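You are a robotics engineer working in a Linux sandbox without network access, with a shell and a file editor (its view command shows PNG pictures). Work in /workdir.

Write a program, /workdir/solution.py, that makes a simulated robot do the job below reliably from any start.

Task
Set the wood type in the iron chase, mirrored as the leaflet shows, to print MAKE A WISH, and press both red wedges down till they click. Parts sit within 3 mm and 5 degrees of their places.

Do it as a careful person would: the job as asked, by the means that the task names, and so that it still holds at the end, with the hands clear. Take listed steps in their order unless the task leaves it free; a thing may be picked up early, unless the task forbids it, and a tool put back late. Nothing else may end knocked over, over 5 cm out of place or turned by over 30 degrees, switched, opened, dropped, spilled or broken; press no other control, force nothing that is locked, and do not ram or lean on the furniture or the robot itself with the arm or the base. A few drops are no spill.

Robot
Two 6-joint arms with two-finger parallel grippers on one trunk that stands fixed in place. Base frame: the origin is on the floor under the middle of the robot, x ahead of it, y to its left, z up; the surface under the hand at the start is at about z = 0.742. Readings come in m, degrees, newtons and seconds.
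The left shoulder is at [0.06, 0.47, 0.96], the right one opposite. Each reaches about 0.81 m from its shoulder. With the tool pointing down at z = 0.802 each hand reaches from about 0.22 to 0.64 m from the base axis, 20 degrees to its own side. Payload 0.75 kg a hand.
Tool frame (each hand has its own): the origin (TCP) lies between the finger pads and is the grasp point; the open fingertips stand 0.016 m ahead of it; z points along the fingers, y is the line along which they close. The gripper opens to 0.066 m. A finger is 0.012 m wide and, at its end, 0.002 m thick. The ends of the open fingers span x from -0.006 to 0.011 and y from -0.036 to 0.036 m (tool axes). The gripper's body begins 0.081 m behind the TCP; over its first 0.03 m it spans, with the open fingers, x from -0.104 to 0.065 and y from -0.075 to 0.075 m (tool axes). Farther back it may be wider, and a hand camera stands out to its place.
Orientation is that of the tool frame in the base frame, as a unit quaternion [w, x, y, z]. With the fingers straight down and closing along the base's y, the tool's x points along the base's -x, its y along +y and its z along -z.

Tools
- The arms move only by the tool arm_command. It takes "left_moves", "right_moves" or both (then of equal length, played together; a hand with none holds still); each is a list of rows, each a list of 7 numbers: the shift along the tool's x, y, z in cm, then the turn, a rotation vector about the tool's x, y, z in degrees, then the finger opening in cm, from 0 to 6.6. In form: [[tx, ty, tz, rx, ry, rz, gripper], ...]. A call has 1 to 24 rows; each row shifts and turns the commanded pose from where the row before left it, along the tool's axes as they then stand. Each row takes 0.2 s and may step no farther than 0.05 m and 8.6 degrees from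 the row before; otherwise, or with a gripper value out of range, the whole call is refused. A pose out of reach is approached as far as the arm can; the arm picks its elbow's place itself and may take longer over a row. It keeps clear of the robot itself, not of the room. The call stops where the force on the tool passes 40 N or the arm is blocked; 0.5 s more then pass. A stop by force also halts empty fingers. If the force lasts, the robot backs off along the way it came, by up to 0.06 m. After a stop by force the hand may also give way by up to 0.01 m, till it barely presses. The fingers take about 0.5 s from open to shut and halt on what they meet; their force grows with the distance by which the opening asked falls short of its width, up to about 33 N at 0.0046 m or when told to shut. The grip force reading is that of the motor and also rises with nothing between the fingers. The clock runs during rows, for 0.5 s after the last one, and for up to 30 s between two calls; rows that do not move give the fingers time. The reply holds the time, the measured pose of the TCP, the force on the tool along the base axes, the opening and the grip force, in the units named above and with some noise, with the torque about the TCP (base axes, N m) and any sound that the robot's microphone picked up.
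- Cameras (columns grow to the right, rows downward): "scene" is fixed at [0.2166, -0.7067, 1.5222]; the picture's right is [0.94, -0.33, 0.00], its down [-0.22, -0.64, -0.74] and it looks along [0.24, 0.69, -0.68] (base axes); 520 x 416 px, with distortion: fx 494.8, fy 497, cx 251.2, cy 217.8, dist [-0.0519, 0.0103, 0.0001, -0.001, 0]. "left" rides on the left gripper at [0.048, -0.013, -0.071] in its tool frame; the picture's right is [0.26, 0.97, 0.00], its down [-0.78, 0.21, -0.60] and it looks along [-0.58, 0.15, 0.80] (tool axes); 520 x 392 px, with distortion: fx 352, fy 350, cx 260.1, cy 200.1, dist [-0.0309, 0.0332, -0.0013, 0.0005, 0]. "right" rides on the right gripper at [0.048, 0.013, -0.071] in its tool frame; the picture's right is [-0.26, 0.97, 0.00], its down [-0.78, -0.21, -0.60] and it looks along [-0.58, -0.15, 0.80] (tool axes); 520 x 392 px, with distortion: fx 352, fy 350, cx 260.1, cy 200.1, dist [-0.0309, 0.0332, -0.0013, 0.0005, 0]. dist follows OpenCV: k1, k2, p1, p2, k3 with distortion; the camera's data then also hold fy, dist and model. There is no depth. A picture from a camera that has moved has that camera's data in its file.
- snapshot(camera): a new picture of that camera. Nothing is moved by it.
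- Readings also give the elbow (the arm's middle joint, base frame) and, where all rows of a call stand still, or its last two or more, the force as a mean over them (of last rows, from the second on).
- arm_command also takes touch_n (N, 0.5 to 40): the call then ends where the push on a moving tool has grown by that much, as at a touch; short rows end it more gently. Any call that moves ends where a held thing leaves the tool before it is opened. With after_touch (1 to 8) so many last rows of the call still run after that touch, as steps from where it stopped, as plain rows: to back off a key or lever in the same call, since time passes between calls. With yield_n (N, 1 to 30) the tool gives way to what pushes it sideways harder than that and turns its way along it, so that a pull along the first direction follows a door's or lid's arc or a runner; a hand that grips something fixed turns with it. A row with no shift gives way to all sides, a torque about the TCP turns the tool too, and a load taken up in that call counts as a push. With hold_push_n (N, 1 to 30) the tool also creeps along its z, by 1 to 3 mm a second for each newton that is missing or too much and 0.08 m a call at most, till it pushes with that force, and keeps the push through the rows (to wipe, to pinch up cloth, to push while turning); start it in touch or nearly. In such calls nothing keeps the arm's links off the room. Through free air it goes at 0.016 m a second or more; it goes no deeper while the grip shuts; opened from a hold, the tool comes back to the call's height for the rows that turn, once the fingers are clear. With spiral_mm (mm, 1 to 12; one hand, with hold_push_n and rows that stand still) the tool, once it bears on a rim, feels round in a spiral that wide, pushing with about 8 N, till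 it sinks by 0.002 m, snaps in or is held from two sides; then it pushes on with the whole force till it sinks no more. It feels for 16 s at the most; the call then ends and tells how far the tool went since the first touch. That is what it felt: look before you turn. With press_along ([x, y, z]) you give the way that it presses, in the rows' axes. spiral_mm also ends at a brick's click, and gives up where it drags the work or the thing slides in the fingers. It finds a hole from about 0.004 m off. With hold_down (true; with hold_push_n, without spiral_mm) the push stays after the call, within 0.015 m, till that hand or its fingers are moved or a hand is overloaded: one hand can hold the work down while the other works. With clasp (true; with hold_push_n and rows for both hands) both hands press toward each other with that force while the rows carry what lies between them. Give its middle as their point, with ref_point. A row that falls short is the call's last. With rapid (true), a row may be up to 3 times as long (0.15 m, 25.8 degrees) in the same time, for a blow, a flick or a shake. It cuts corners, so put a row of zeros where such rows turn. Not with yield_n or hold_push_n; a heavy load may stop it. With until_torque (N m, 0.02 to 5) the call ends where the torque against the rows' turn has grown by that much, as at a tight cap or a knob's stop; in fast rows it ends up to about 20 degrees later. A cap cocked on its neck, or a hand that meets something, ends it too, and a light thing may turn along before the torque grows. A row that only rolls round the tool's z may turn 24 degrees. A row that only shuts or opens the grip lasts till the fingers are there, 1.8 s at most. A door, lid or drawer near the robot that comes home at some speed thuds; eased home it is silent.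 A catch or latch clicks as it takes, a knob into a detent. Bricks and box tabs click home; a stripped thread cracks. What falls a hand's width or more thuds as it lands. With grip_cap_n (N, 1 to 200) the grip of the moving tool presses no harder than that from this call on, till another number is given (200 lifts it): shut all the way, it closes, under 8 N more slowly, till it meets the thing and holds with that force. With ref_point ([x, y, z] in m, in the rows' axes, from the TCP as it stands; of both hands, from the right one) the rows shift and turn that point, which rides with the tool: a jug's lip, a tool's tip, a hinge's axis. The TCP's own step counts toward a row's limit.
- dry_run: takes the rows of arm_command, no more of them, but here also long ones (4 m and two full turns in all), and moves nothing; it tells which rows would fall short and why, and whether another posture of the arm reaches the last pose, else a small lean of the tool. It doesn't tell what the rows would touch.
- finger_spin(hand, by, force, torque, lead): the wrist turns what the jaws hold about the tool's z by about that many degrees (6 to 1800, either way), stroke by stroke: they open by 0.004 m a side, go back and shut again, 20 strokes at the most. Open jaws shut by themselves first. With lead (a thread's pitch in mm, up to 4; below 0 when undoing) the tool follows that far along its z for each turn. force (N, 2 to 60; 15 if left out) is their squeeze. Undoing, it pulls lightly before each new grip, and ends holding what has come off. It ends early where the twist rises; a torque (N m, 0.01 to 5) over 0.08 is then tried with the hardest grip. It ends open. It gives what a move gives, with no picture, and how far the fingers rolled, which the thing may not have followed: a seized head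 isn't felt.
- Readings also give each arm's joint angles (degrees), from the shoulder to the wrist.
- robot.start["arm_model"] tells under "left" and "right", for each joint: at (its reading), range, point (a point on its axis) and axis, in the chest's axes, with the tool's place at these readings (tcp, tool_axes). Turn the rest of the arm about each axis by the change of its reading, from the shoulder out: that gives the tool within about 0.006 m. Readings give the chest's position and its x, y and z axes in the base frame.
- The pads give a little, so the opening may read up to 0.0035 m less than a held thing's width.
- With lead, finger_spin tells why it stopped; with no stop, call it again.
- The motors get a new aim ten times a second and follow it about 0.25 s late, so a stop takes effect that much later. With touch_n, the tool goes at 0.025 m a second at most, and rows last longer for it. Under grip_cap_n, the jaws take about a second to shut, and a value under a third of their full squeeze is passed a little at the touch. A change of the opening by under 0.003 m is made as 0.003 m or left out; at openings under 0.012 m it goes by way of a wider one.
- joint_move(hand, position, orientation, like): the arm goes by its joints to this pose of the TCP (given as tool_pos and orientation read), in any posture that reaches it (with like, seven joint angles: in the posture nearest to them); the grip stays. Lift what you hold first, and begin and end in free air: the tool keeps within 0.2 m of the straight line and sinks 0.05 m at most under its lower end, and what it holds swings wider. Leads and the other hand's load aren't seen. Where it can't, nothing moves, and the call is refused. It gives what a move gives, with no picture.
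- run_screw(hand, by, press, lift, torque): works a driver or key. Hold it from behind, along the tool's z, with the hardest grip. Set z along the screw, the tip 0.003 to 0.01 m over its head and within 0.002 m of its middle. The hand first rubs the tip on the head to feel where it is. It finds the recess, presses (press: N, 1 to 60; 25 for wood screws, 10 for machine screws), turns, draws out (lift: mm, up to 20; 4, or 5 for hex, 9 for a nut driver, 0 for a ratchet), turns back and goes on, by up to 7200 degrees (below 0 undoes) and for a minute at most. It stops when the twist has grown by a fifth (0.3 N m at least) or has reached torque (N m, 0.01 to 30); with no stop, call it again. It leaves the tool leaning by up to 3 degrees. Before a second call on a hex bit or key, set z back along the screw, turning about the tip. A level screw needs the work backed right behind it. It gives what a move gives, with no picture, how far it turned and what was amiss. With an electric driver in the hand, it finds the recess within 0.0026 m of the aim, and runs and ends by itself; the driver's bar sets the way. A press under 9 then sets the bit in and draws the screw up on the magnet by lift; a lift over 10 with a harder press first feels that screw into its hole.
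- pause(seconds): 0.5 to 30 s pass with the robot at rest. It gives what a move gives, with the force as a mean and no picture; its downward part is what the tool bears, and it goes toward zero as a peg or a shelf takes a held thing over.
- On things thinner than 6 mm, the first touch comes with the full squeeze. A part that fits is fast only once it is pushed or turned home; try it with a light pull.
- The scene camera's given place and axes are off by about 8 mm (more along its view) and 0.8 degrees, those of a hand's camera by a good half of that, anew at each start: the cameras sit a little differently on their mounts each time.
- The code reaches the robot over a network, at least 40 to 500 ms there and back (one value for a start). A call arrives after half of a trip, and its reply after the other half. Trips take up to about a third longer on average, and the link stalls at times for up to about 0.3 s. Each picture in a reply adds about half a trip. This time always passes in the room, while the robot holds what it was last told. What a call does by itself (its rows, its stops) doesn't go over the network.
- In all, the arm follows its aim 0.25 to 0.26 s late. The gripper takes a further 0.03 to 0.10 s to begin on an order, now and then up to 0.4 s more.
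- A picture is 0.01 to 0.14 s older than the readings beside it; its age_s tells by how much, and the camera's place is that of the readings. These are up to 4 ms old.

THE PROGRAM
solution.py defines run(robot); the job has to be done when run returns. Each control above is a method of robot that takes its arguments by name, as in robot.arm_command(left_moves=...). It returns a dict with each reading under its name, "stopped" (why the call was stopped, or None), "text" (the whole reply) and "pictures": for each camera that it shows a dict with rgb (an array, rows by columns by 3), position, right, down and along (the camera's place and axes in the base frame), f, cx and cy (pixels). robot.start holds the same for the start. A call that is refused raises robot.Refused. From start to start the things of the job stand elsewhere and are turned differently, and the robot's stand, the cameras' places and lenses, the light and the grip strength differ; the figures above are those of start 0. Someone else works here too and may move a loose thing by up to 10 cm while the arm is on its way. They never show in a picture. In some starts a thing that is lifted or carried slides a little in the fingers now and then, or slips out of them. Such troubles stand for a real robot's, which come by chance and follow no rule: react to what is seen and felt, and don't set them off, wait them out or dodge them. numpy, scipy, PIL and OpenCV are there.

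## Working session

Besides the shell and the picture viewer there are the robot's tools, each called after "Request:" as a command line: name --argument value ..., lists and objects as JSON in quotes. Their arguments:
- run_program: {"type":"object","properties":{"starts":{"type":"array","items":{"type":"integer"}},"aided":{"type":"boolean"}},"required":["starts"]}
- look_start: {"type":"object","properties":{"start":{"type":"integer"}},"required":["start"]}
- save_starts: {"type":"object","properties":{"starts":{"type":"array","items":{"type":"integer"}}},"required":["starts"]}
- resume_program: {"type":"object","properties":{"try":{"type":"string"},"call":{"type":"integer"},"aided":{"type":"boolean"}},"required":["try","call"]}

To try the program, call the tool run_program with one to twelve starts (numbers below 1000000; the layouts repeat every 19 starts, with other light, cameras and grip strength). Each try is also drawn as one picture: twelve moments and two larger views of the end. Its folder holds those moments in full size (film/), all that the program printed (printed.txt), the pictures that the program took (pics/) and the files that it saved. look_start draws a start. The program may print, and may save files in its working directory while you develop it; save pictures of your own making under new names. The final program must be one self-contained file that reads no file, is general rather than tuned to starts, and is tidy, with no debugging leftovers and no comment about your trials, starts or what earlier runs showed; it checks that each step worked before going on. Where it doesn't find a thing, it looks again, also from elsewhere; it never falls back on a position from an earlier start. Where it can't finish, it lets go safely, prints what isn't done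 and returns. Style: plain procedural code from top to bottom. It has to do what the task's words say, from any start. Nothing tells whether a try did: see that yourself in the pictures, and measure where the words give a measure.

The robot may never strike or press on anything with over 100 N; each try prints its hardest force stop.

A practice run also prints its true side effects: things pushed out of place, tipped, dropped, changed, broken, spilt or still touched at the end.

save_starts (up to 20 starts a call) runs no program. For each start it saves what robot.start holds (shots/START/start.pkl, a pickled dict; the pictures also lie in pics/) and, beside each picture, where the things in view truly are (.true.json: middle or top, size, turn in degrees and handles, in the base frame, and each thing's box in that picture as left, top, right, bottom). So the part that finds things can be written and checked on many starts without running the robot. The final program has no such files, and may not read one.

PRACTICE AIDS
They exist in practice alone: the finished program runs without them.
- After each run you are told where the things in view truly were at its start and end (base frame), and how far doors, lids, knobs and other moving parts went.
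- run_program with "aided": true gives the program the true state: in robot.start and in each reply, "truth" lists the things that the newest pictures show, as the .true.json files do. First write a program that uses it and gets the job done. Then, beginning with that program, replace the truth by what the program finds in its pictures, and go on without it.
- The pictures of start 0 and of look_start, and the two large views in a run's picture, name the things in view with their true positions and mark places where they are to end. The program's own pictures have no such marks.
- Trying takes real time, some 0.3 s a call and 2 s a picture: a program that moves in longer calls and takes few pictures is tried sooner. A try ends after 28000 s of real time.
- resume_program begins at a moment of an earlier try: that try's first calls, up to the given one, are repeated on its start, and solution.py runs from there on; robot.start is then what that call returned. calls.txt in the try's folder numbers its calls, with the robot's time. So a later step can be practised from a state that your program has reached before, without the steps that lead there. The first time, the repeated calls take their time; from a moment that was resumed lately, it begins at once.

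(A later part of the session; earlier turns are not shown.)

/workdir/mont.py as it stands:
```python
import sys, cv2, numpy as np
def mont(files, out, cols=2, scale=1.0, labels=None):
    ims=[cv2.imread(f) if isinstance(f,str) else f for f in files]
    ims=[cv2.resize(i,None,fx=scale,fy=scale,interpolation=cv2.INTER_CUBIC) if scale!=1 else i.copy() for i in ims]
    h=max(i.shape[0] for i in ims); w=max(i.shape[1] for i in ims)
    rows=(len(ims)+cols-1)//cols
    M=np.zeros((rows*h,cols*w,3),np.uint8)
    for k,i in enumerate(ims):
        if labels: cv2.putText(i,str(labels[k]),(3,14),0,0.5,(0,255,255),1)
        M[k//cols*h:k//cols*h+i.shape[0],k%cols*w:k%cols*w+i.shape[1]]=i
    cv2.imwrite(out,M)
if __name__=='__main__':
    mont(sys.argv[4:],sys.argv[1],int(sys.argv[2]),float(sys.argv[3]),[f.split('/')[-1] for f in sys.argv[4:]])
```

```bash
cd /workdir && cat src/60_planning.py src/70_looking.py
```

```text
# ---------------------------------------------------------------- room to move

CELL = 2 * MM
MAP_CORNER, MAP_CELLS = np.array([-0.1, -0.9]), (550, 900)
CLUTTER = MAT + 0.068                       # assumed height of whatever lies beyond the work place
CRUISE = MAT + 0.027                        # longer ways allow for a part that has been moved unseen
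STAND = np.array([(x, y, 0.843) for x in (-0.1, 0.18) for y in (-0.6, 0.6)])      # the plate under the arms
TIP = np.array([2.5 * MM, 0, FINGERTIP])    # the middle between the fingertips, in the tool's axes


def height_map(scene, without=None):
    """How high things stand, seen from above, each with a small border."""
    heights = np.full(MAP_CELLS, CLUTTER, np.float32)

    def paint(points, height):
        hull = cv2.convexHull(np.round((points[:, :2] - MAP_CORNER)[:, ::-1] / CELL * 16).astype(np.int32))
        cv2.fillConvexPoly(heights, hull, float(height), shift=4)

    work = np.r_[corners('chase', scene['chase']), corners('tray', scene['tray'])]
    paint(np.array([(x, y) for x in (MAP_CORNER[0], work[:, 0].max() + 0.04)
                    for y in (work[:, 1].min() - 0.08, work[:, 1].max() + 0.08)]), MAT)
    for part in scene['loose']:
        paint(corners(part['kind'], part['pose'], 0.035), MAT)
    for arm in scene['arms'].values():
        paint(apply(arm['base'], STAND), STAND[0, 2])
    for kind in ('chase', 'tray'):
        paint(corners(kind, scene[kind], MM), MAT + SIZES[kind][2])
    paint(corners('tray', scene['tray'], -9 * MM), MAT + TRAY_FLOOR)
    for middle in ROWS:
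        floor = np.array([(x, y, 0) for x in (-1, 1) for y in (-1, 1)]) * (CHANNEL / 2 - 3 * MM) + [0, middle, 0]
        paint(apply(scene['chase'], floor), MAT + SIZES['chase'][2] - CHANNEL[2])
    parts = [(corners(part['kind'], part['pose'], 1.5 * MM), part) for part in scene['loose'] + scene['set']]
    for points, part in sorted(parts, key=lambda pair: pair[0][:, 2].max()):
        if part is not without:
            paint(points, points[:, 2].max())
    return heights


def height_at(heights, points):
    cells = np.round((points[..., :2] - MAP_CORNER) / CELL).astype(int)
    return heights[np.clip(cells[..., 0], 0, MAP_CELLS[0] - 1), np.clip(cells[..., 1], 0, MAP_CELLS[1] - 1)]


def room_under(heights, poses, opening):
    """How far the hand could still sink from these poses; its body counts 7 mm early."""
    depths = np.array([0, 5, 10, 16, 24, 34, 45, 56]) * MM
    fingers = np.concatenate([finger_points(opening, sign, depths) for sign in (-1, 1)])
    outline = (-0.104, -0.115), (-0.104, -0.081), (0.034, -0.038), (0.05, -0.06), (0.065, -0.081), (0.065, -0.115)
    body = np.array([(x, y, z) for x, z in outline
                     for y in np.linspace(-1, 1, 11) * (0.075 if z < -0.08 else opening / 2 + 0.03)])
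    points = apply(poses, np.r_[fingers, body])
    spare = points[..., 2] - height_at(heights, points)
    return np.minimum(spare[..., :len(fingers)].min(-1), spare[..., len(fingers):].min(-1) - 7 * MM)


def height_for(heights, poses, opening, load):
    """How much higher these poses must be to clear everything, with the load's points (tool axes)."""
    spare = room_under(heights, poses, opening).min()
    if load is not None:
        points = apply(poses, load)
        spare = min(spare, (points[..., 2] - height_at(heights, points)).min())
    return 12 * MM - spare


def travel(scene, arm, goal):
    """Goes up, across and down to the goal, as low as is safe."""
    heights = cv2.dilate(height_map(scene), np.ones((9, 9)))
    start, load = tool(arm), None
    if arm['load']:
        ticks = np.stack(np.meshgrid(*[(-0.5, 0, 0.5)] * 3), -1).reshape(-1, 3)
        load = apply(arm['load']['pose'], ticks * SIZES[arm['load']['kind']])
    if np.linalg.norm(goal[:2, 3] - start[:2, 3]) > 0.05:
        heights = np.maximum(heights, CRUISE)
    ends = np.array([lifted(pose, max(0, height_for(heights, pose, arm['opening'], load))) for pose in (start, goal)])
    for _ in range(4):
        path = np.array([tool_at(arm, q) for q in joint_path(arm, ends, 0.012)])
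        across = path[np.argmin(np.linalg.norm(path[:, :3, 3] - ends[0, :3, 3], axis=1)):]
        lack = height_for(heights, across, arm['opening'], load)
        if lack < 4 * MM:
            break
        ends[:, 2, 3] = np.maximum(ends[:, 2, 3], ends[:, 2, 3].min() + lack + 3 * MM)
    if ends[0, 2, 3] - start[2, 3] > 3 * MM:
        move(arm, ends[0], pace=0.02, still=0)
    move(arm, ends[1], pace=0.04 if load is None else 0.03)
    if ends[1, 2, 3] > goal[2, 3]:
        move(arm, goal, pace=0.015)


# ---------------------------------------------------------------- choosing grasps

NEVER = 1e3
HANDOVER = np.array([0.32, 0.02])           # where both hands reach best


def slot_pose(scene, slot):
    return scene['chase'] @ SLOTS[slot][1]


def grasp_at(point, yaw, pitch):
    """The tool's pose in a part's axes, with the fingertips on both sides of the point."""
    return hand_pose(point, yaw, pitch) @ shift(*-TIP)


def setting_grasps(kind):
    """Grasps near the top that leave the fingers clear of the rim and of the last block."""
    width, _, height = SIZES[kind]
    point = (0, 0, height / 2 - 9 * MM) if kind == 'wedge' else (min(0, width / 2 - 9 * MM), 0, height / 2 - 8.5 * MM)
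    return np.array([grasp_at(point, yaw, lean * sign) for yaw, sign in ((180, 1), (0, -1))
                     for lean in range(0, 36, 5)])


MOVING_GRASPS = np.array([rest @ grasp_at((0, 0, 0), yaw, pitch) for rest, yaws in
                          ((UPRIGHT, (0, 90, 180, 270)), (turn('x', 90), (0, 180)))
                          for yaw in yaws for pitch in range(-180, 180, 10)])


def gripped_width(kind, grasp):
    return np.abs(grasp[..., :3, 1]) @ SIZES[kind]


def grasp_costs(arm, heights, kind, places, grasps, plays):
    """What each grasp costs at each place (NEVER where it cannot be), and how wide to open for it."""
    poses = places[:, None] @ grasps
    widths = np.broadcast_to(gripped_width(kind, grasps), poses.shape[:2])
    costs, openings = np.full(widths.shape, NEVER), widths + plays[0]
    lean = np.degrees(np.arccos(np.clip(-poses[..., 2, 2], -1, 1)))
    usable = (lean < 53) & (np.abs(poses[..., 2, 1]) < 0.6)
    spare = np.zeros(widths.shape)
    spare[usable] = np.minimum(margin(arm, poses[usable]), margin(arm, lifted(poses[usable], 0.04)) + 3)
    awkward = (lean / 50) ** 2 + np.clip(-poses[..., 2, 0], 0, 1) + 3 * np.abs(poses[..., 2, 1])
    for width in np.unique(widths.round(3)):
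        for rank, play in enumerate(plays):
            chosen = (spare > 0) & (np.abs(widths - width) < 0.6 * MM) & (costs == NEVER)
            chosen[chosen] = room_under(heights, poses[chosen], width + play) > 1.5 * MM
            costs[chosen] = rank * 0.6 + awkward[chosen] + 4 / (spare[chosen] + 2)
            openings[chosen] = width + play
    for failed in arm['avoid']:
        costs += 2 * ((np.linalg.norm(poses[..., :3, 3] - failed[:3, 3], axis=-1) < 0.07)
                      & (np.einsum('...ij,ij', poses[..., :3, :3], failed[:3, :3]) > 2.85))
    return costs, openings


def free_spots(scene, heights, near):
    """Level places with room around them where a part can change hands, the nearest first."""
    x, y = np.meshgrid(np.arange(-0.17, 0.06, 0.02), np.arange(-0.44, 0.02, 0.02))
    spots = np.c_[x.ravel(), y.ravel(), np.zeros(x.size)] + scene['chase'][:3, 3]
    spots[:, 2] = ground_under(scene, spots)
    around = np.array([(x, y, 0) for x in np.arange(-6, 7) for y in np.arange(-6, 7) if np.hypot(x, y) < 6.5]) * 6 * MM
    steps = np.abs(height_at(heights, spots[:, None] + around) - spots[:, 2:])
    spots = spots[steps.max(1) < MM]
    chosen = []
    for spot in spots[np.argsort(np.linalg.norm(spots[:, :2] - near, axis=1))]:
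        if all(np.linalg.norm(spot - other) > 0.045 for other in chosen):
            chosen.append(spot)
    return chosen[:10]


def resting_places(scene, heights, kind, rests, near):
    return np.array([shift(*spot + UP * half_height(kind, rest)) @ turn('z', yaw) @ rest
                     for spot in free_spots(scene, heights, near)
                     for rest in rests for yaw in range(0, 360, 30)]).reshape(-1, 4, 4)


def plan(scene, part, slot, skew):
    """The first move on the cheapest way of a part to its slot; the closing fingers turn it by skew first."""
    kind, left, heights = part['kind'], scene['arms']['left'], height_map(scene, without=part)
    start = nudge(part['pose'], np.radians([0, 0, 0, 0, 0, skew]))
    plays = np.array([14, 8]) * MM + abs(skew) * 0.35 * MM
    upright = start[2, 2] > 0.9 or (kind == 'spacer' and start[2, 2] < -0.9)
    places = np.r_[start[None], resting_places(scene, heights, kind, RESTS[:1] if upright else RESTS, HANDOVER)]
    direct = setting_grasps(kind)
    at_slot = grasp_costs(left, np.where(heights < CLUTTER - MM, MAT, heights), kind, slot[None], direct, plays)[0][0]
    direct = np.concatenate([twin @ direct for twin in twins(kind)])
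    setting, set_openings = grasp_costs(left, heights, kind, places, direct, plays)
    setting += np.tile(at_slot, len(twins(kind))) + distances(places, slot)[:, None]
    arms = list(scene['arms'].values())
    moving, openings = (np.concatenate(x, 1) for x in
                        zip(*(grasp_costs(arm, heights, kind, places, MOVING_GRASPS, plays) for arm in arms)))
    unsteady = 0.5 * (np.abs(places[:, 2, 2]) < 0.9) + distances(places, start)
    remaining = setting.min(1)
    for _ in range(3):
        onward = moving[1:] + (remaining + unsteady)[1:, None]
        via = moving + onward.min(0, initial=NEVER) + 2
        remaining = np.minimum(remaining, via.min(1))
    step = {'part': part, 'cost': remaining[0], 'skew': skew, 'final': setting[0].min() <= via[0].min()}
    if step['final'] or remaining[0] >= NEVER:
        k = np.argmin(setting[0])
        return dict(step, arm=left, grasp=direct[k], opening=set_openings[0, k], twin=twins(kind)[k // len(at_slot)])
    k = np.argmin(via[0])
    return dict(step, arm=arms[k // len(MOVING_GRASPS)], grasp=MOVING_GRASPS[k % len(MOVING_GRASPS)],
                opening=openings[0, k], to=places[1 + np.argmin(onward[:, k])])


def best_step(scene, kind, slot):
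    """The next move that brings a part of this kind nearer to the slot, or None."""
    for skews in ((0,), (-20, 20), (-35, 35)):
        steps = [plan(scene, part, slot, skew) for part in scene['loose'] if part['kind'] == kind for skew in skews]
        steps = [step for step in steps if step['cost'] < NEVER]
        if steps:
            return min(steps, key=lambda step: step['cost'])
    return None


def distances(places, pose):
    return 2 * np.linalg.norm(places[:, :2, 3] - pose[:2, 3], axis=1)


# ---------------------------------------------------------------- looking around

PARKED = {'left': (0.30, 0.40, 0.95), 'right': (0.30, -0.40, 0.95)}
# Position, yaw, pitch and roll of views that cover each arm's side and turn all of its joints.
TOURS = {
    'left': [((0.42, 0.13, 0.97), 20, 35, 5), ((0.32, 0.02, 0.99), 10, 25, 10), ((0.46, 0.03, 0.96), 50, 40, 10),
             ((0.38, 0.02, 0.97), 90, 25, -15), ((0.53, 0.07, 0.98), 120, 40, 5), ((0.55, 0.29, 0.87), 120, -10, 5),
             ((0.42, 0.34, 0.97), 40, 40, 15), ((0.55, 0.17, 0.94), -10, -10, 5), ((0.42, 0.31, 0.98), -170, 40, 0),
             ((0.47, 0.0, 0.94), 170, 35, 10), ((0.32, 0.15, 0.9), -90, 30, 0)],
    'right': [((0.32, -0.02, 0.91), -30, 40, -5), ((0.52, -0.06, 0.91), -90, 25, 0),
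              ((0.31, -0.15, 0.92), -90, 35, 15), ((0.35, -0.27, 0.97), -20, 30, 5),
              ((0.46, -0.32, 0.99), -30, 30, -10), ((0.51, -0.14, 0.92), 30, -10, -5),
              ((0.37, -0.18, 0.88), 90, -10, 5), ((0.27, -0.08, 0.93), 120, 35, -5),
              ((0.35, -0.11, 0.96), 140, 35, -10), ((0.42, -0.04, 0.95), 160, 40, 10),
              ((0.52, -0.03, 0.94), -160, 35, 5), ((0.3, -0.36, 0.99), 100, 25, 0), ((0.4, -0.36, 0.98), 30, 25, 0)]}
WORK_MIDDLE, WORK_REACH = np.array([0.43, -0.02]), np.array([0.24, 0.46])
SIGHT_LINE = np.array([-0.35, 0, 0.937])    # a line of sight that the fingers leave free, in the tool's axes


def as_read(arm, pose):
    """The true pose at which the readings show this one."""
    return tool_at(arm, backward(arm, pose))


def go(scene, arm, goal):
    if 'tray' in scene:
        travel(scene, arm, goal)
    else:
        move(arm, goal)


def park(scene, arm):
    goal = as_read(arm, hand_pose(PARKED[arm['side']], 0))
    if apart(tool(arm), goal)[0] > 0.02:
        go(scene, arm, goal)


def take_turn(scene, arm):
    """One arm works at a time; the other waits aside."""
    for other in scene['arms'].values():
        if other is not arm:
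            park(scene, other)


def tour(scene, arm):
    """Pictures of the arm's whole side; on the first tour they also calibrate it."""
    take_turn(scene, arm)
    set_opening(arm, OPEN)
    views = []
    for stop in TOURS[arm['side']]:
        go(scene, arm, as_read(arm, hand_pose(*stop)))
        views.append(look(arm))
        seen = 'tray' not in scene and pose_on_grid(views[-1])
        if seen:
            arm['sightings'].append((arm['q'], seen[0], np.linalg.inv(np.linalg.cholesky(seen[1]))))
            calibrate(arm)
    if len(arm['sightings']) < 4:
        raise Trouble("the mat's grid is not to be seen")
    return views


def locate(views, kind):
    found = candidates({}, views, [(kind, UPRIGHT, 0)], WORK_MIDDLE - WORK_REACH - 0.1, WORK_MIDDLE + WORK_REACH + 0.1, 2)
    note(kind, [round(c['support'], 2) for c in found])
    if not found or found[0]['support'] < 0.28:
        raise Trouble(f'the {kind} is not to be seen')
    return found[0]['pose']


def survey(scene):
    """Calibrates both arms in one frame, then finds the chase, the tray and the parts."""
    left, right = scene['arms']['left'], scene['arms']['right']
    left_views = tour(scene, left)
    right['base'] = shift(*np.r_[change(forward(left, left['q']), tool(left))[:2], 0])
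    right_views = tour(scene, right)
    for view in left_views + right_views:
        place_view(scene['arms'][view['side']], view)
    tray = locate(right_views, 'tray')
    squares = [shift(x * GRID, y * GRID, 0) for x in (0, -1, 1) for y in (0, -1, 1)]
    note('squares', [round(support(left_views, 'tray', fit(left_views, 'tray', s @ tray, on_ground(0.3, 0.1)))[0], 2) for s in squares])
    square = max(squares, key=lambda square: support(left_views, 'tray', square @ tray)[0])
    right['base'] = square @ right['base']
    for view in right_views:
        place_view(right, view)
    scene['chase'], scene['tray'] = locate(left_views, 'chase'), square @ tray
    recognise(scene, left_views + right_views, WORK_MIDDLE, WORK_REACH)


def look_at(scene, place, headings, distance, slant):
    """Pictures of a place, looking as nearly along each heading and as far from plumb as an arm can."""
    heights = cv2.dilate(height_map(scene), np.ones((9, 9)))
    choices = []
    for arm in scene['arms'].values():
        options = [(yaw, lean) for yaw in range(0, 360, 15) for lean in range(slant - 20, slant + 11, 10)]
        poses = np.array([hand_pose(place, yaw, 20 - lean) for yaw, lean in options])
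        poses = poses @ shift(*-(arm['mount'][:3, 3] + SIGHT_LINE * distance))
        usable = (margin(arm, poses) > 3) & (room_under(heights, poses, OPEN) > 12 * MM)
        off = np.abs((np.array(options)[:, :1] - headings + 180) % 360 - 180) + np.abs(np.array(options)[:, 1:] - slant)
        costs = np.where(usable[:, None], off, NEVER)
        choices.append((costs.min(0).sum(), arm, poses[np.unique(costs.argmin(0))]))
    cost, arm, poses = min(choices, key=lambda choice: choice[0])
    if cost >= NEVER:
        return []
    take_turn(scene, arm)
    set_opening(arm, OPEN)
    views = []
    for pose in sorted(poses, key=lambda pose: joints_for(arm, pose)[5]):
        travel(scene, arm, pose)
        views.append(look(arm))
    return views


def missing_kinds(scene):
    wanted, known = kinds_to_set(scene), [part['kind'] for part in scene['loose']]
    return [kind for kind in dict.fromkeys(wanted) if known.count(kind) < wanted.count(kind)]


def recognise_all(scene, views, place, reach):
    """Recognises the parts, and looks for those that are then missing in every way that they can lie."""
    recognise(scene, views, place, reach)
    for perches in ((0,), (0.008, 0.016, 0.025)):
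        note('missing', missing_kinds(scene))
        shapes = [(kind, rest, perch) for kind in missing_kinds(scene) for rest in RESTS for perch in perches]
        if shapes:
            recognise(scene, views, place, reach, shapes)


def move_chase(scene, pose):
    for part in scene['set']:
        part['pose'] = pose @ inverse(scene['chase']) @ part['pose']
    scene['chase'] = pose


def follow_chase(scene, views):
    """The chase lies loose, so its place is renewed from each picture that shows enough. False if it has gone."""
    pose, score, coverage = best_fit(views, tuple(range(len(scene['set']))), [scene['chase']], on_ground(1.5, 0.5))
    note('    chase', round(score * max(1, 0.6 / max(coverage, 0.01)), 2), round(coverage, 2), change(scene['chase'], pose)[[0, 1, 5]] * [1000, 1000, 57.3])
    if coverage < 0.1:
        return True
    if score * max(1, 0.6 / coverage) < 0.33:
        return False
    move_chase(scene, pose)
    return True


def look_at_chase(scene):
    """Pictures of the chase from three sides, with its place renewed."""
    views = look_at(scene, scene['chase'][:3, 3], (0, 90, 270), 0.25, 25)
    if not follow_chase(scene, views):
        move_chase(scene, locate(views, 'chase'))
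    return views


def search_near(scene, place):
    if inside('chase', scene['chase'], place[None], 0.04)[0]:
        look_at_chase(scene)
    recognise_all(scene, look_at(scene, place, (0, 90, 180, 270), 0.26, 25), place, 0.14)


def search_everywhere(scene):
    views = tour(scene, scene['arms']['right']) + tour(scene, scene['arms']['left'])
    if not follow_chase(scene, views_of(views, scene['chase'][:3, 3])):
        move_chase(scene, locate(views, 'chase'))
    scene['tray'], scene['loose'] = locate(views, 'tray'), []
    recognise_all(scene, views, WORK_MIDDLE, WORK_REACH)


def check_taper(scene, wedge):
    """Looks at a wedge from both ends to tell which way it tapers."""
    along = np.degrees(np.arctan2(wedge['pose'][1, 1], wedge['pose'][0, 1]))
    views = look_at(scene, wedge['pose'][:3, 3], (along, along + 180), 0.17, 45)
    fits = [best_fit(views, 'wedge', [wedge['pose'] @ flip], on_ground(2, 4, 0.5))
            for flip in (np.eye(4), turn('y', 180))]
    note('taper', [round(f[1], 2) for f in fits])
    pose, score, _ = max(fits, key=lambda entry: entry[1])
    if score > CONVINCING:
        wedge['pose'] = pose
    wedge['checked'] = True
```

```bash
cd /workdir && cat src/50_seeing.py src/55_finding.py dev.py resume.py stat.sh ed.py t15.py
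```

```text
# ---------------------------------------------------------------- finding things

def layers_of(view):
    """Lightness and tint (green below zero, red above); not a number where the fingers hide the room."""
    if 'layers' not in view:
        r, g, b = cv2.split(cv2.GaussianBlur(view['rgb'].astype(np.float32), (0, 0), 0.7))
        layers = cv2.merge([np.log(r + g + 50), (2 * r - 3.5 * g + 1.3 * b) / (r + g + b + 60)])
        hidden = np.zeros(r.shape, np.uint8)
        for sign in (-1, 1):
            root = [(x, sign * (view['width'] / 2 + y), z) for x in (-0.015, 0.01, 0.034)
                    for y in (0, 0.015, 0.03) for z in (-0.038, -0.05, -0.065)]
            for piece in (finger_points(view['width'], sign, (0, 0.02, 0.04, 0.056)), np.array(root)):
                pixels = np.clip(pixels_of(view, apply(view['tool'], piece)), -3000, 3000)
                cv2.fillConvexPoly(hidden, cv2.convexHull(pixels.astype(np.int32)), 1)
        layers[cv2.dilate(hidden, np.ones((7, 7))) > 0] = np.nan
        view['layers'] = layers
    return view['layers']


def past(view, kind, pose):
    """The picture without what this thing hides."""
    layers = layers_of(view).copy()
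    pixels = pixels_of(view, corners(kind, pose, 2.5 * MM)).astype(np.int32)
    cv2.fillConvexPoly(layers, cv2.convexHull(pixels), (np.nan, np.nan))
    return dict(view, layers=layers)


def sample(image, pixels):
    return cv2.remap(image, pixels.astype(np.float32), None, cv2.INTER_LINEAR, borderValue=(np.nan,) * 4)


def slopes_from_above(views, surface, layer, floor):
    """The edges that the views agree on, over a grid of points."""
    total, weight = np.zeros(surface.shape[:2] + (2,)), 0.15
    for view in views:
        local = apply(inverse(view['pose']), surface)
        flat = np.maximum(sample(layers_of(view), project(view, local))[..., layer], floor)
        flat = cv2.GaussianBlur(flat, (3, 3), 0.7)
        slope = np.stack(np.gradient(flat)[::-1], -1)
        slope /= np.linalg.norm(slope, axis=-1, keepdims=True) + 0.04
        steep = (view['pose'][2, 3] - surface[..., 2:]) / np.linalg.norm(local, axis=-1, keepdims=True)
        seen = np.isfinite(slope.sum(-1, keepdims=True)) * (local[..., 2:] > 0.02) * np.clip(steep, 0, 1) ** 2
        total, weight = total + np.nan_to_num(slope) * seen, weight + seen
    return (total / weight).astype(np.float32)


def seen_from_above(kind, pose):
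    edges = turned(edges_of(kind, top_axis(pose)), pose)
    return edges[(edges[:, 8] > 0.5) & (edges[:, 9:12] @ [0.11, 0.07, 1] > 0)]


def matches(slopes, step, kind, rest, count):
    """The best cells and headings for a thing's outline, seen from above."""
    edges = seen_from_above(kind, rest)
    edges = edges[edges[:, 12] == edges[0, 12]]
    half = int(np.hypot(edges[:, 0], edges[:, 1]).max() / step) + 2
    best, angles = np.zeros(slopes.shape[:2], np.float32), np.zeros(slopes.shape[:2])
    padded = cv2.copyMakeBorder(slopes, half, half, half, half, cv2.BORDER_CONSTANT)
    span = 360 if kind in ('M', 'A', 'K', 'E', 'star', 'W', '!') and rest[2, 2] > 0.5 else 180
    for angle in np.arange(0, span, 90 / max(half, 17)):
        rows = turned(edges, turn('z', angle))
        template = np.zeros((2 * half + 1, 2 * half + 1, 2), np.float32)
        columns, lines = np.round(rows[:, :2].T / step).astype(int) + half
        np.add.at(template, (lines, columns), -rows[:, 3:5] / len(rows))
        score = cv2.matchTemplate(padded, template, cv2.TM_CCORR)
        angles[score > best] = angle
        best = np.maximum(best, score)
    peaks = np.argwhere((best == cv2.dilate(best, np.ones((half, half)))) & (best > 0.12))
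    peaks = sorted(peaks, key=lambda p: -best[tuple(p)])[:count]
    return [(tuple(p), angles[tuple(p)]) for p in peaks]


ACROSS = np.arange(-12, 12.1, 0.5)          # pixels


def edge_contrast(view, edges, pose):
    """The edges in sight, their pixels and normals, how the layer drops across them and the tint beside."""
    toward = apply(inverse(pose), view['pose'][None, :3, 3]) - edges[:, :3]
    toward /= np.linalg.norm(toward, axis=1)[:, None]
    edges = edges[((edges[:, 6:9] * toward).sum(1) > 0.05) & ((edges[:, 9:12] * toward).sum(1) > 0)]
    pixels, ahead, aside = (pixels_of(view, apply(pose, edges[:, :3] + d * 1e-4))
                            for d in (0, np.cross(edges[:, 3:6], edges[:, 6:9]), edges[:, 3:6]))
    normals = (ahead - pixels)[:, ::-1] * [-1, 1]
    normals *= (np.sign((normals * (aside - pixels)).sum(1)) / (np.linalg.norm(normals, axis=1) + 1e-12))[:, None]
    profiles = np.zeros((0, len(ACROSS), 2))
    if len(edges):
        profiles = sample(layers_of(view), pixels[:, None] + normals[:, None] * ACROSS[:, None])
    drop = -2 * np.gradient(profiles[np.arange(len(edges)), :, (edges[:, 12] == TINT) * 1], axis=1)
    drop = np.where(edges[:, 12:] == CREASE, np.abs(drop), drop)
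    seen = np.isfinite(drop[:, np.abs(ACROSS) <= 2].sum(1))
    tint = profiles[:, np.searchsorted(ACROSS, -1.5), TINT]
    return edges[seen], pixels[seen], normals[seen], np.nan_to_num(drop[seen]), tint[seen]


def plainness(views, kind, pose):
    """The share of a block's upper face that is bare wood of one shade."""
    up = np.array(top_axis(pose))
    ticks = np.stack(np.meshgrid(*[np.linspace(-0.33, 0.33, 5)] * 3), -1).reshape(-1, 3)
    points = apply(pose, np.unique(np.where(up != 0, up / 2, ticks), axis=0) * SIZES[kind])
    marks = []
    for view in views:
        layers = sample(layers_of(view), pixels_of(view, points)[None])[0]
        layers = layers[np.isfinite(layers[:, LIGHT])]
        if len(layers) > 10:
            even = layers[:, LIGHT] > np.percentile(layers[:, LIGHT], 85) - 0.15
            marks.append(np.mean(even & (np.abs(layers[:, TINT] + 0.08) < 0.22)))
    return np.mean(marks) if marks else 0.0


def support(views, kind, pose):
    """How well the pictures bear out a pose on all its sides (0 to 1), and how many outlines' worth they show."""
    edges = edges_of(kind, top_axis(pose))
    low, high = (0.12, 3) if 'wedge' in kind else (-0.3, 0.17) if kind in WIDTHS else (-3, 3)
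    sums, counts = np.zeros(6), np.zeros(6)
    for view in views:
        seen, _, _, drop, tint = edge_contrast(view, edges, pose)
        marks = np.clip(drop[:, np.abs(ACROSS) <= 0.5].mean(1), 0, None) * (tint > low) * (tint < high)
        marks /= drop[:, np.abs(ACROSS) <= 3].max(1, initial=0) + 0.02
        side = np.argmax(np.c_[seen[:, 3:6], -seen[:, 3:6]], 1)
        sums, counts = sums + np.bincount(side, marks, 6), counts + np.bincount(side, minlength=6)
    whole = len(seen_from_above(kind, pose))
    mean = sums.sum() / max(counts.sum(), 0.6 * whole)
    worst = ((sums + 3 * mean) / (counts + 3)).min()
    bare = kind in WIDTHS and (kind == 'spacer' or pose[2, 2] < 0.7)
    return (0.7 * mean + 0.3 * worst) * (plainness(views, kind, pose) if bare else 1.0), counts.sum() / whole


def fit(views, kind, pose, freedom, windows=(4, 4, 3, 2, 1.5, 1.5)):
    """Moves a thing's edges onto those in the pictures. The columns of freedom are its likely nudges."""
    edges, x = edges_of(kind, top_axis(pose)), np.zeros(freedom.shape[1])
    for window in windows:
        now = nudge(pose, freedom @ x)
        nearby = np.array([nudge(pose, freedom @ (x + 1e-3 * e)) for e in np.eye(len(x))])
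        system, wanted = [np.eye(len(x))], [-x]
        for view in views:
            seen, pixels, normals, drop, _ = edge_contrast(view, edges, now)
            pull = np.clip(drop, 0, None) ** 2 * np.exp(-0.5 * (ACROSS / window) ** 2)
            offset = pull @ ACROSS / (pull.sum(1) + 1e-9)
            strength = np.sqrt(pull.max(1, initial=0))
            weight = strength / (strength + 0.03) / np.sqrt(1 + (2 * offset / window) ** 2)
            motion = ((pixels_of(view, apply(nearby, seen[:, :3])) - pixels) * normals).sum(-1) / 1e-3
            system.append(motion.T * weight[:, None])
            wanted.append(offset * weight)
        x = x + np.linalg.lstsq(np.concatenate(system), np.concatenate(wanted), rcond=None)[0]
    return nudge(pose, freedom @ x)


def best_fit(views, kind, guesses, freedom):
    """The pose that the pictures bear out best, with its support and coverage. The first guess is favoured."""
    best = guesses[0], *support(views, kind, guesses[0])
    for guess in guesses:
        for windows in ((3, 2, 1.5, 1.5), (9, 7, 5, 3, 2, 1.5, 1.5)):
            pose = fit(views, kind, guess, freedom, windows)
            score, coverage = support(views, kind, pose)
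            if score > best[1] + (0 if guess is guesses[0] else 0.08):
                best = pose, score, coverage
        if best[1] > 0.6:
            break
    return best


def on_ground(shift_mm, turn_degrees, rise_mm=0.0, tilt_degrees=0.0):
    return np.diag(np.r_[np.array([shift_mm, shift_mm, rise_mm]) * MM,
                         np.radians([tilt_degrees, tilt_degrees, turn_degrees])])


UPRIGHT = np.eye(4)
RESTS = [UPRIGHT, turn('y', 90), turn('x', 90), turn('x', 180), turn('y', -90), turn('x', -90)]


def half_height(kind, pose):
    """From a thing's middle down to its lowest corner."""
    face_down = kind in GLYPHS and pose[2, 2] < -0.9
    return np.abs(pose[2, :3]) @ SIZES[kind] / 2 + RELIEF * face_down


def corners(kind, pose, border=0.0):
    signs = np.array([(x, y, z) for x in (-1, 1) for y in (-1, 1) for z in (-1, 1)])
    return apply(pose, signs * (SIZES[kind] / 2 + border))


def inside(kind, pose, points, border=0.0):
    return (np.abs(apply(inverse(pose), points)) < SIZES[kind] / 2 + border).all(-1)


def ground_under(scene, places):
    """Height of the mat, the tray's floor, the chase or a channel's floor under these places."""
    if 'tray' not in scene:
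        return np.full(places.shape[:-1], MAT)
    in_tray = inside('tray', scene['tray'], places, np.array([-4 * MM, -4 * MM, 1]))
    on_chase = inside('chase', scene['chase'], places, UP)
    along, across, _ = np.moveaxis(np.abs(apply(inverse(scene['chase']), places)), -1, 0)
    in_channel = (along < CHANNEL[0] / 2) & (np.abs(across - max(ROWS)) < CHANNEL[1] / 2)
    return MAT + TRAY_FLOOR * in_tray + SIZES['chase'][2] * on_chase - CHANNEL[2] * in_channel


def views_of(views, place, border=0):
    """The pictures that show a place from not too far."""
    def shows(view):
        x, y = pixels_of(view, place[None])[0]
        height, width = view['rgb'].shape[:2]
        return (border < x < width - border and border < y < height - border
                and 0.04 < apply(inverse(view['pose']), place[None])[0, 2] < 0.45)
    return [view for view in views if shows(view)]


def candidates(scene, views, shapes, low, high, count):
    """What the pictures suggest between two corners, the best first.

    A shape is a kind, the way it lies, and how high above the mat it is propped up (0: flat on the ground).
    """
    found, slopes = [], {}
    for kind, rest, perch in shapes:
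        large, layer = kind in ('chase', 'tray'), LIGHT if kind in WIDTHS else TINT
        step, half = 4 * MM if large else 1.4 * MM, half_height(kind, rest)
        x, y = np.meshgrid(*(np.arange(a, b, step) for a, b in zip(low, high)))
        ground = np.stack([x, y, np.full(x.shape, MAT + perch)], -1)
        if not perch:
            ground[..., 2] = ground_under(scene, ground)
        if (layer, half, perch) not in slopes:
            top = ground + UP * (2 * half + MM * (layer == LIGHT))
            slopes[layer, half, perch] = slopes_from_above(views, top, layer, 0.1 if kind == 'wedge' else -9)
        freedom = on_ground(4, 5, 4, 12) if perch else on_ground(4, 5, 0 if large else 0.7)
        two_ways = kind == 'chase' or (kind in GLYPHS and abs(rest[2, 2]) < 0.5)
        for cell, angle in matches(slopes[layer, half, perch], step, kind, rest, count):
            place = ground[cell] + UP * half
            near = views_of(views, place)
            for extra in range(0, 360, 90 if kind == 'wedge' else 180 if two_ways else 360):
                pose = shift(*place) @ turn('z', angle + extra) @ rest
                if perch:
                    pose = fit(near, kind, pose, freedom, (9, 7, 6, 5))
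                pose = fit(near, kind, pose, freedom)
                found.append({'kind': kind, 'pose': pose, 'support': support(near, kind, pose)[0]})
    return sorted(found, key=lambda part: -part['support'])


def overlap(one, other):
    def reaches(a, b):
        points = apply(a['pose'], np.r_[np.eye(3), -np.eye(3), [[0, 0, 0]]] * SIZES[a['kind']] * 0.35)
        return inside(b['kind'], b['pose'], points).any()
    return reaches(one, other) or reaches(other, one)


CONVINCING = 0.45
USUAL_SHAPES = [(kind, UPRIGHT, 0) for kind in WIDTHS] + [('wedge', RESTS[1], 0)]


def kinds_to_set(scene):
    return [kind for kind, _ in SLOTS[len(scene['set']):]]


def recognise(scene, views, place, reach, shapes=USUAL_SHAPES):
    """Renews the loose parts around a place: each spot goes to the shape that explains it best."""
    pool = []
    for part in scene['loose']:
        near = views_of(views, part['pose'][:3, 3])
        pose, score, coverage = part['pose'], 0, 0
        if (np.abs(pose[:2, 3] - place[:2]) < reach).all():
            pose, score, coverage = best_fit(near, part['kind'], [pose], on_ground(2, 4))
            note('    again', part['kind'], round(score, 2), round(coverage, 2), change(part['pose'], pose)[[0, 1, 5]] * [1000, 1000, 57.3])
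        if coverage < 0.6:
            pool.append((2, part))
        elif score > CONVINCING - 0.1:
            part['pose'] = pose
            pool.append((score + (0.15 if part['kind'] == 'wedge' else 0.04), part))
    count = 2 if np.max(reach) < 0.1 else 4
    shapes = [shape for shape in shapes if shape[0] in kinds_to_set(scene)]
    for part in candidates(scene, views, shapes, place[:2] - reach, place[:2] + reach, count):
        if part['support'] > CONVINCING and not any(overlap(part, other) for other in scene['set']):
            pool.append((part['support'], part))
    scene['loose'] = []
    for _, part in sorted(pool, key=lambda entry: -entry[0]):
        if not any(overlap(part, other) for other in scene['loose']):
            scene['loose'].append(part)

# ---- development recorder
import pickle as _pickle, time as _time, traceback as _tb, copy as _copy
np.set_printoptions(precision=1,suppress=True,linewidth=170,legacy='1.25')
REC={'calls':[],'notes':[]}
_log=open('log.txt','w');_S={}
def note(*a):
    print(f"[{len(REC['calls'])}]",*a,file=_log,flush=True)
def _snap():
    sc=_S['scene'];return _copy.deepcopy({**sc,'arms':{s:{k:v for k,v in a.items() if k not in('robot','sightings')} for s,a in sc['arms'].items()}})
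def keep(tag,x):
    if tag=='scene': _S['scene']=x;return
    REC['notes'].append((len(REC['calls']),tag,x))
    if tag=='view' and 'scene' in _S: REC['notes'].append((len(REC['calls']),'scene',_snap()))
def _strip(r):
    r=dict(r)
    if 'pictures' in r: r['pictures']={c:{k:v for k,v in p.items() if k!='rgb'} for c,p in r['pictures'].items()}
    return r
class _Rec:
    def __init__(s,r): s._r=r;s.start=r.start;s.Refused=r.Refused;REC['start']=_strip(r.start)
    def __getattr__(s,n):
        def f(**k):
            try: r=getattr(s._r,n)(**k)
            except s._r.Refused as e:
                note('REFUSED',n,e);raise
            REC['calls'].append((n,k,_strip(r)))
            ex=[l for l in r['text'].split('\n') if not l.startswith(('left_','right_','t:','chest','left joints','right joints','taken'))]
            if r['stopped'] or ex: note('   >>',n,r['stopped'],ex)
            return r
        return f
_run=run
def run(robot):
    t=_time.time();c=_time.process_time()
    try: _run(_Rec(robot))
    except Exception:
        note(_tb.format_exc());raise
    finally:
        note('real',round(_time.time()-t),'cpu',round(_time.process_time()-c))
        if 'scene' in _S: REC['notes'].append((len(REC['calls']),'scene',_snap()))
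        _pickle.dump(REC,open('rec.pkl','wb'))

def restore(robot,run,n):
    R=_pickle.load(open(f'/workdir/runs/{run}/rec.pkl','rb'))
    sc=[x for m,t,x in R['notes'] if t=='scene' and m<=n][-1]
    for a in sc['arms'].values(): a.update(robot=robot,sightings=[0]*9)
    keep('scene',sc)
    return sc
#!/bin/bash
# compact digest
for d in "$@"; do echo "== $d snaps $(grep -c 'heard: snap' $d/log.txt) downs $(grep -c ' down ' $d/log.txt) steps $(grep -c STEP $d/log.txt) $(tail -1 $d/log.txt) $(cat $d/printed.txt)"; grep -E "TROUBLE|missing \['|no longer|>>|Traceback|Error" $d/log.txt | grep -v "heard: snap\|None \['stops so far[^']*'\]" | cut -c1-${W:-150} | head -${N:-8}; done
def sub(f,a,b,n=1):
    f=_f(f);s=open(f).read();assert a in s,(f,a);open(f,'w').write(s.replace(a,b) if n==0 else s.replace(a,b,n))
def between(f,a,b,new):
    f=_f(f);s=open(f).read();i=s.index(a);j=s.index(b,i) if b else len(s);open(f,'w').write(s[:i]+new+s[j:])
def _f(f):
    import glob
    return glob.glob(f'/workdir/src/{f}_*.py')[0] if isinstance(f,int) else f
from off import *
import sys
R=load(sys.argv[1])
for n in range(int(sys.argv[2]),int(sys.argv[3])+1):
    name,k,r=R['calls'][n-1]
    s='right' if 'right_moves' in k or k.get('hand')=='right' else 'left'
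    if name!='snapshot':
        rows=np.array(k.get(s+'_moves',[[0]*7]))
        print(n,name[:5],len(rows),rows[:,:6].sum(0).round(2),np.array(r[s+'_tool_pos'])*1000,r[s+'_force'],r[s+'_gripper_width'],r['t'])
    else:
      for t in r.get('truth') or []:
        if any(x in t['name'] for x in sys.argv[4:]): print(n,{k:v for k,v in t.items() if k not in('box','size')})
```

```bash
cd /workdir && ls runs/012_start36; grep -n "STEP I" -A200 runs/012_start36/log.txt | cut -c1-170 | head -120
```

```text
calls.txt
film
film.png
log.txt
pics
printed.txt
rec.pkl
solution.py
163:[256] STEP I right  5.6 0 [ 321.1 -114.9  752.5] -> [389.8  29.8 762.5]
164-[261]     again I 0.44 0.32 [ 0.2  0.1 -1.1]
165-[262]     settle [ 0.2 -0.3 -0.3] [-0.3  0.2 -0. ]
166-[263]   at grasp [-0.4  0.3 -0.1]
167-[263]     settle [ 0.4 -0.3  0.1] [-0.3  0.1 -0.1]
168-[264]   width 10.9 12.000000000000002
169-[269]   load unclear 0.29 0.23 [-2.9  0.   1.7 -0.1 -2.7 -0. ]
170-[270]   put [1.1 2.9 3.8] 6.982027406622016
171:[272] STEP I left final 0.8 0 [390.9  32.9 762.5] -> [0. 0. 0.]
172-[277]     again I 0.79 1.0 [-0.3 -0.4  0.6]
173-[278]     settle [ 0.  -1.  -0.2] [-0.2  0.  -0.2]
174-[279]   at grasp [ 0.7 -0.   1.3]
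175-[279]     settle [-0.7  0.  -1.3] [-0.1  0.1 -0.2]
176-[280]   width 32.9 34.0
177-[285]   load 0.71 0.66 [ 1.8 -0.  -0.4 -0.1  1.7  0.2]
178-[285]     chase 0.74 0.17 [ 0.2  0.1 -0.1]
179-[286]     settle [-0.3  0.4 -0.5] [ 0.3  0.3 -0.1]
180-[287]   down [ 0.8 -0.5  2.4] spare 1.0 9.8
181-[288]   slid [ 0.8 -1.5  2.5]
182-[291]     chase 0.74 0.2 [-0.1 -0.   0.1]
183-[291]   in slot I 0.85 [-5.   0.6  0.5 -0.   1.1  0.2]
184-[294]   width 32.9 34.0
185-[297]   load 0.63 0.68 [-3.2  0.   0.6  0.   2.2 -0.2]
186-[297]     chase 0.75 0.17 [ 0.1  0.2 -0. ]
187-[298]     settle [ 0.2 -0.3  0.3] [ 0.2 -0.   0.1]
188-[299]   down [ 0.1 -1.1  1.8] spare 1.0 5.8
189-[300]   slid [ 0.5 -2.4  1.5]
190-[303]     chase 0.72 0.24 [ 0.1 -0.1  0.1]
191-[303]   in slot I 0.85 [-4.1  0.3  0.7  0.   1.1  0.5]
192-[306]   width 32.9 34.0
193-[309]   load 0.6 0.68 [-2.6  0.   1.1  0.1  1.9 -0.3]
194-[309]     chase 0.76 0.18 [ 0.2 -0.2 -0.1]
195-[310]     settle [ 1.2 -0.  -0.4] [ 0.1  0.1 -0.1]
196-[311]     settle [0.8 0.2 0.1] [ 0.  -0.   0.4]
197-[312]   down [0.1 0.2 1.3] spare 1.0 8.3
198-[313]   slid [ 0.7 -2.5  1.3]
199-[316]     chase 0.69 0.24 [0.  0.1 0.2]
200-[316]   in slot I 0.85 [-3.1  0.5  0.6  0.   1.2  0.5]
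201-[316] TROUBLE the part does not sit in its slot
202-[325]     chase 0.52 2.73 [0. 0. 0.]
203-[335] missing []
204-[335] missing []
205-[388]     chase 0.5 3.95 [0. 0. 0.]
206-[388] tray [0.63, 0.21]
207-[388] missing []
208-[388] missing []
209-[440]     chase 0.48 3.93 [ 0.2 -0.1 -0. ]
210-[440] tray [0.6, 0.24]
211-[440] missing []
212-[440] missing []
213-[441] real 653 cpu 54
```

```bash
cd /workdir && python t15.py 012_start36 283 316 "'I'" " I" "W" chase | cut -c1-260; cat off.py | head -60
```

```text
283 arm_c 12 [ -5.95   3.91   0.02  -0.14  -0.39 -83.2 ] [446.  288.1 818.7] [11.0, -5.0, -4.1] 0.0329 512.3
284 arm_c 2 [-0.23  0.34  1.73 -1.13 -0.72  0.12] [446.1 289.1 812.7] [2.8, -1.9, 4.1] 0.0329 513.3
285 {'name': 'iron chase', 'centre': [0.474, 0.285, 0.75], 'yaw': -90.0, 'tilt': 0, 'foot_top_z': [0.742, 0.758]}
286 arm_c 5 [ 0.06  0.13  2.09  0.08 -1.66  0.19] [445.7 290.  791. ] [1.6, -0.7, 3.1] 0.0329 515.1
287 arm_c 6 [ 0.03 -0.19  1.35  0.25  0.14 -0.13] [446.2 289.9 778.4] [-3.8, 2.9, 9.8] 0.0329 516.9
288 arm_c 5 [ 0.83 -0.1  -0.13 -0.04 -0.    0.12] [446.2 288.9 778.4] [-11.4, 8.1, 8.0] 0.0329 518.5
289 arm_c 2 [0. 0. 0. 0. 0. 0.] [446.3 289.3 778.5] [-1.1, 0.7, 0.2] 0.0418 520.4
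290 arm_c 5 [-0.54 -0.5  -4.78  1.29  0.45 -0.5 ] [444.5 289.6 811.7] [-0.7, 0.3, -6.7] 0.0418 522.0
291 {'name': 'iron chase', 'centre': [0.474, 0.285, 0.75], 'yaw': -90.0, 'tilt': 0, 'foot_top_z': [0.742, 0.758]}
292 arm_c 2 [0. 0. 0. 0. 0. 0.] [445.1 289.7 812.5] [4.2, -2.0, -5.0] 0.0558 523.8
293 arm_c 8 [ 0.01  0.72  4.82 -1.72  1.32  0.47] [446.1 284.9 777.6] [0.9, -0.4, 4.8] 0.0558 526.1
294 arm_c 2 [0. 0. 0. 0. 0. 0.] [446.3 284.7 777.4] [2.4, -1.9, 7.6] 0.0329 527.3
295 arm_c 3 [ 0.49 -0.78 -4.41  1.61  0.67  0.24] [445.7 285.1 807.1] [-1.4, -1.3, -7.0] 0.0329 528.5
296 arm_c 2 [-0.73  0.41  0.1  -0.6  -0.48 -0.  ] [445.2 290.3 809.9] [9.8, -4.3, -4.7] 0.0329 529.5
297 {'name': 'iron chase', 'centre': [0.474, 0.285, 0.75], 'yaw': -90.0, 'tilt': 0, 'foot_top_z': [0.742, 0.758]}
298 arm_c 5 [ 0.69 -0.01  2.74 -0.38 -2.26  0.15] [445.2 285.2 790.2] [-8.1, 5.0, 2.2] 0.0329 531.3
299 arm_c 6 [-0.05  0.22  1.57 -0.28 -0.14  0.02] [445.5 283.8 777.8] [-1.8, 1.6, 5.8] 0.0329 533.1
300 arm_c 5 [ 0.82 -0.03 -0.14 -0.17  0.22 -0.26] [445.9 282.5 777.5] [-11.1, 8.6, 6.3] 0.0329 534.8
301 arm_c 2 [0. 0. 0. 0. 0. 0.] [446.3 283.3 777.6] [-1.0, 0.2, 0.2] 0.0418 536.6
302 arm_c 5 [-0.59 -0.59 -4.7   1.18  0.22 -0.47] [445.9 283.1 812.9] [-0.8, 0.2, -7.0] 0.0418 538.2
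303 {'name': 'iron chase', 'centre': [0.474, 0.285, 0.75], 'yaw': -90.0, 'tilt': 0, 'foot_top_z': [0.742, 0.758]}
304 arm_c 2 [0. 0. 0. 0. 0. 0.] [447.8 281.7 815.8] [7.6, -4.0, -4.3] 0.0558 539.6
305 arm_c 8 [-0.61  0.68  4.8  -1.38  1.76  0.21] [446.7 284.8 777.8] [1.1, -1.3, 4.7] 0.0558 541.9
306 arm_c 2 [0. 0. 0. 0. 0. 0.] [446.5 284.7 777.2] [2.5, -1.1, 6.1] 0.0329 543.0
307 arm_c 3 [ 0.51 -0.78 -4.39  1.65  0.9   0.37] [446.3 284.4 807.8] [-0.7, 0.5, -6.9] 0.0329 544.3
308 arm_c 2 [-0.73  0.41  0.1  -0.63 -0.72 -0.5 ] [445.7 288.1 810.7] [9.8, -4.5, -4.8] 0.0329 545.3
309 {'name': 'iron chase', 'centre': [0.475, 0.285, 0.75], 'yaw': -90.0, 'tilt': 0, 'foot_top_z': [0.742, 0.758]}
310 arm_c 5 [ 0.61 -0.02  2.71 -0.41 -2.04  0.72] [444.6 285.3 791.2] [-7.4, 4.2, 3.3] 0.0329 547.4
311 arm_c 2 [-0.19  0.    0.02 -0.39 -0.06 -0.  ] [445.  285.1 790.7] [-7.5, 3.8, 2.1] 0.0329 548.4
312 arm_c 6 [-0.13  0.27  1.68 -0.16 -0.21 -0.23] [445.9 285.5 777.6] [-4.0, 1.2, 8.3] 0.0329 550.2
313 arm_c 5 [ 1.09 -0.12 -0.25  0.09  0.36 -0.01] [446.5 282.8 777.7] [-11.7, 7.3, 7.1] 0.0329 551.8
314 arm_c 2 [0. 0. 0. 0. 0. 0.] [446.7 283.3 777.8] [-1.1, 1.2, -0.2] 0.0418 553.8
315 arm_c 5 [-0.54 -0.59 -4.69  1.26  0.29 -0.5 ] [447.2 282.5 811.2] [-1.1, 0.5, -7.3] 0.0418 555.4
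316 {'name': 'iron chase', 'centre': [0.475, 0.285, 0.75], 'yaw': -90.0, 'tilt': 0, 'foot_top_z': [0.742, 0.758]}
# offline helpers
import pickle,glob,sys,time,os
for _f in sorted(glob.glob('/workdir/src/*.py')): exec(compile(open(_f).read(),_f,'exec'))
from mont import mont
np.set_printoptions(precision=2,suppress=True,linewidth=170)
def note(*a): print(*a)
def keep(*a): pass
def bgr(a): return np.ascontiguousarray(a[...,::-1])
def rgb_of(run,n,c,R=None):
    R=R or load(run)
    if n==0: return cv2.imread(f'/workdir/runs/{run}/pics/000_{c}.png')[...,::-1].copy()
    fs=sorted([f for f in glob.glob(f'/workdir/runs/{run}/pics/*.png') if not os.path.basename(f).startswith('000_')],key=lambda f:int(os.path.basename(f).split('_')[0]))
    k=sum(len(x[2].get('pictures',{})) for x in R['calls'][:n-1])
    assert fs[k].endswith(c+'.png'),(fs[k],c)
    return cv2.imread(fs[k])[...,::-1].copy()
def load(run):
    R=pickle.load(open(f'/workdir/runs/{run}/rec.pkl','rb'))
    return R
def views(run,tag='view'):
    R=load(run);out=[]
    for n,t,v in R['notes']:
        if t==tag:
            v=dict(v);v['n']=n;v['rgb']=rgb_of(run,n,v['side'],R);out.append(v)
    return out
class Fake: pass
def arms_of(R):
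    r=Fake();r.start=R['start'];return {s:make_arm(r,s) for s in('left','right')}
def aims_of(R):
    A=arms_of(R);out=[]
    for n,(name,k,r) in enumerate(R['calls'],1):
        if name!='arm_command': continue
        for s,a in A.items():
            if s+'_moves' in k:
                qs=[]
                for w in k[s+'_moves']:
                    a['aim']=a['aim']@twist(np.r_[np.array(w[:3])/100,np.radians(w[3:6])]);qs.append(backward(a,a['aim']))
                q=backward(a,read_pose(r,s));out.append((n,s,np.array(qs),a['q'],q,r));a['q']=q
    return out
def posed(run,verbose=False):
    """views with poses from calibration on all grid views; cached"""
    f=f'/workdir/runs/{run}/posed.pkl'
    if os.path.exists(f) and not verbose: return pickle.load(open(f,'rb'))
    R=load(run);A=arms_of(R);V=views(run)
    for s,a in A.items():
        S=[]
        if s=='right': a['base']=shift(*change(shift(*A['left']['shoulder']),A['left']['base']@shift(*A['left']['shoulder']))[:3]*[1,1,0])
        for v in V:
            if v['side']!=s: continue
            place_view(a,v);o=pose_on_grid(v);v['grid']=o
            if o is None:
                if verbose: print(s,v['n'],'nogrid')
                continue
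            d=change(v['pose'],o[0]);a['sightings'].append((v['q'],o[0],np.linalg.inv(np.linalg.cholesky(o[1]))))
            calibrate(a);r=np.zeros(1)
            if verbose: print(s,v['n'],d[:3]*1000,np.degrees(d[3:]),np.sqrt(np.diag(o[1]))[:3]*1000,r[-1].round(1))
        for v in V:
            if v['side']==s: place_view(a,v)
        if verbose: print(s,'base',(apply(a['base'],a['shoulder'][None])[0]-a['shoulder'])*1000,a['offsets'])
        a.pop('robot')
    out=(V,A,R['start'].get('truth'))
```

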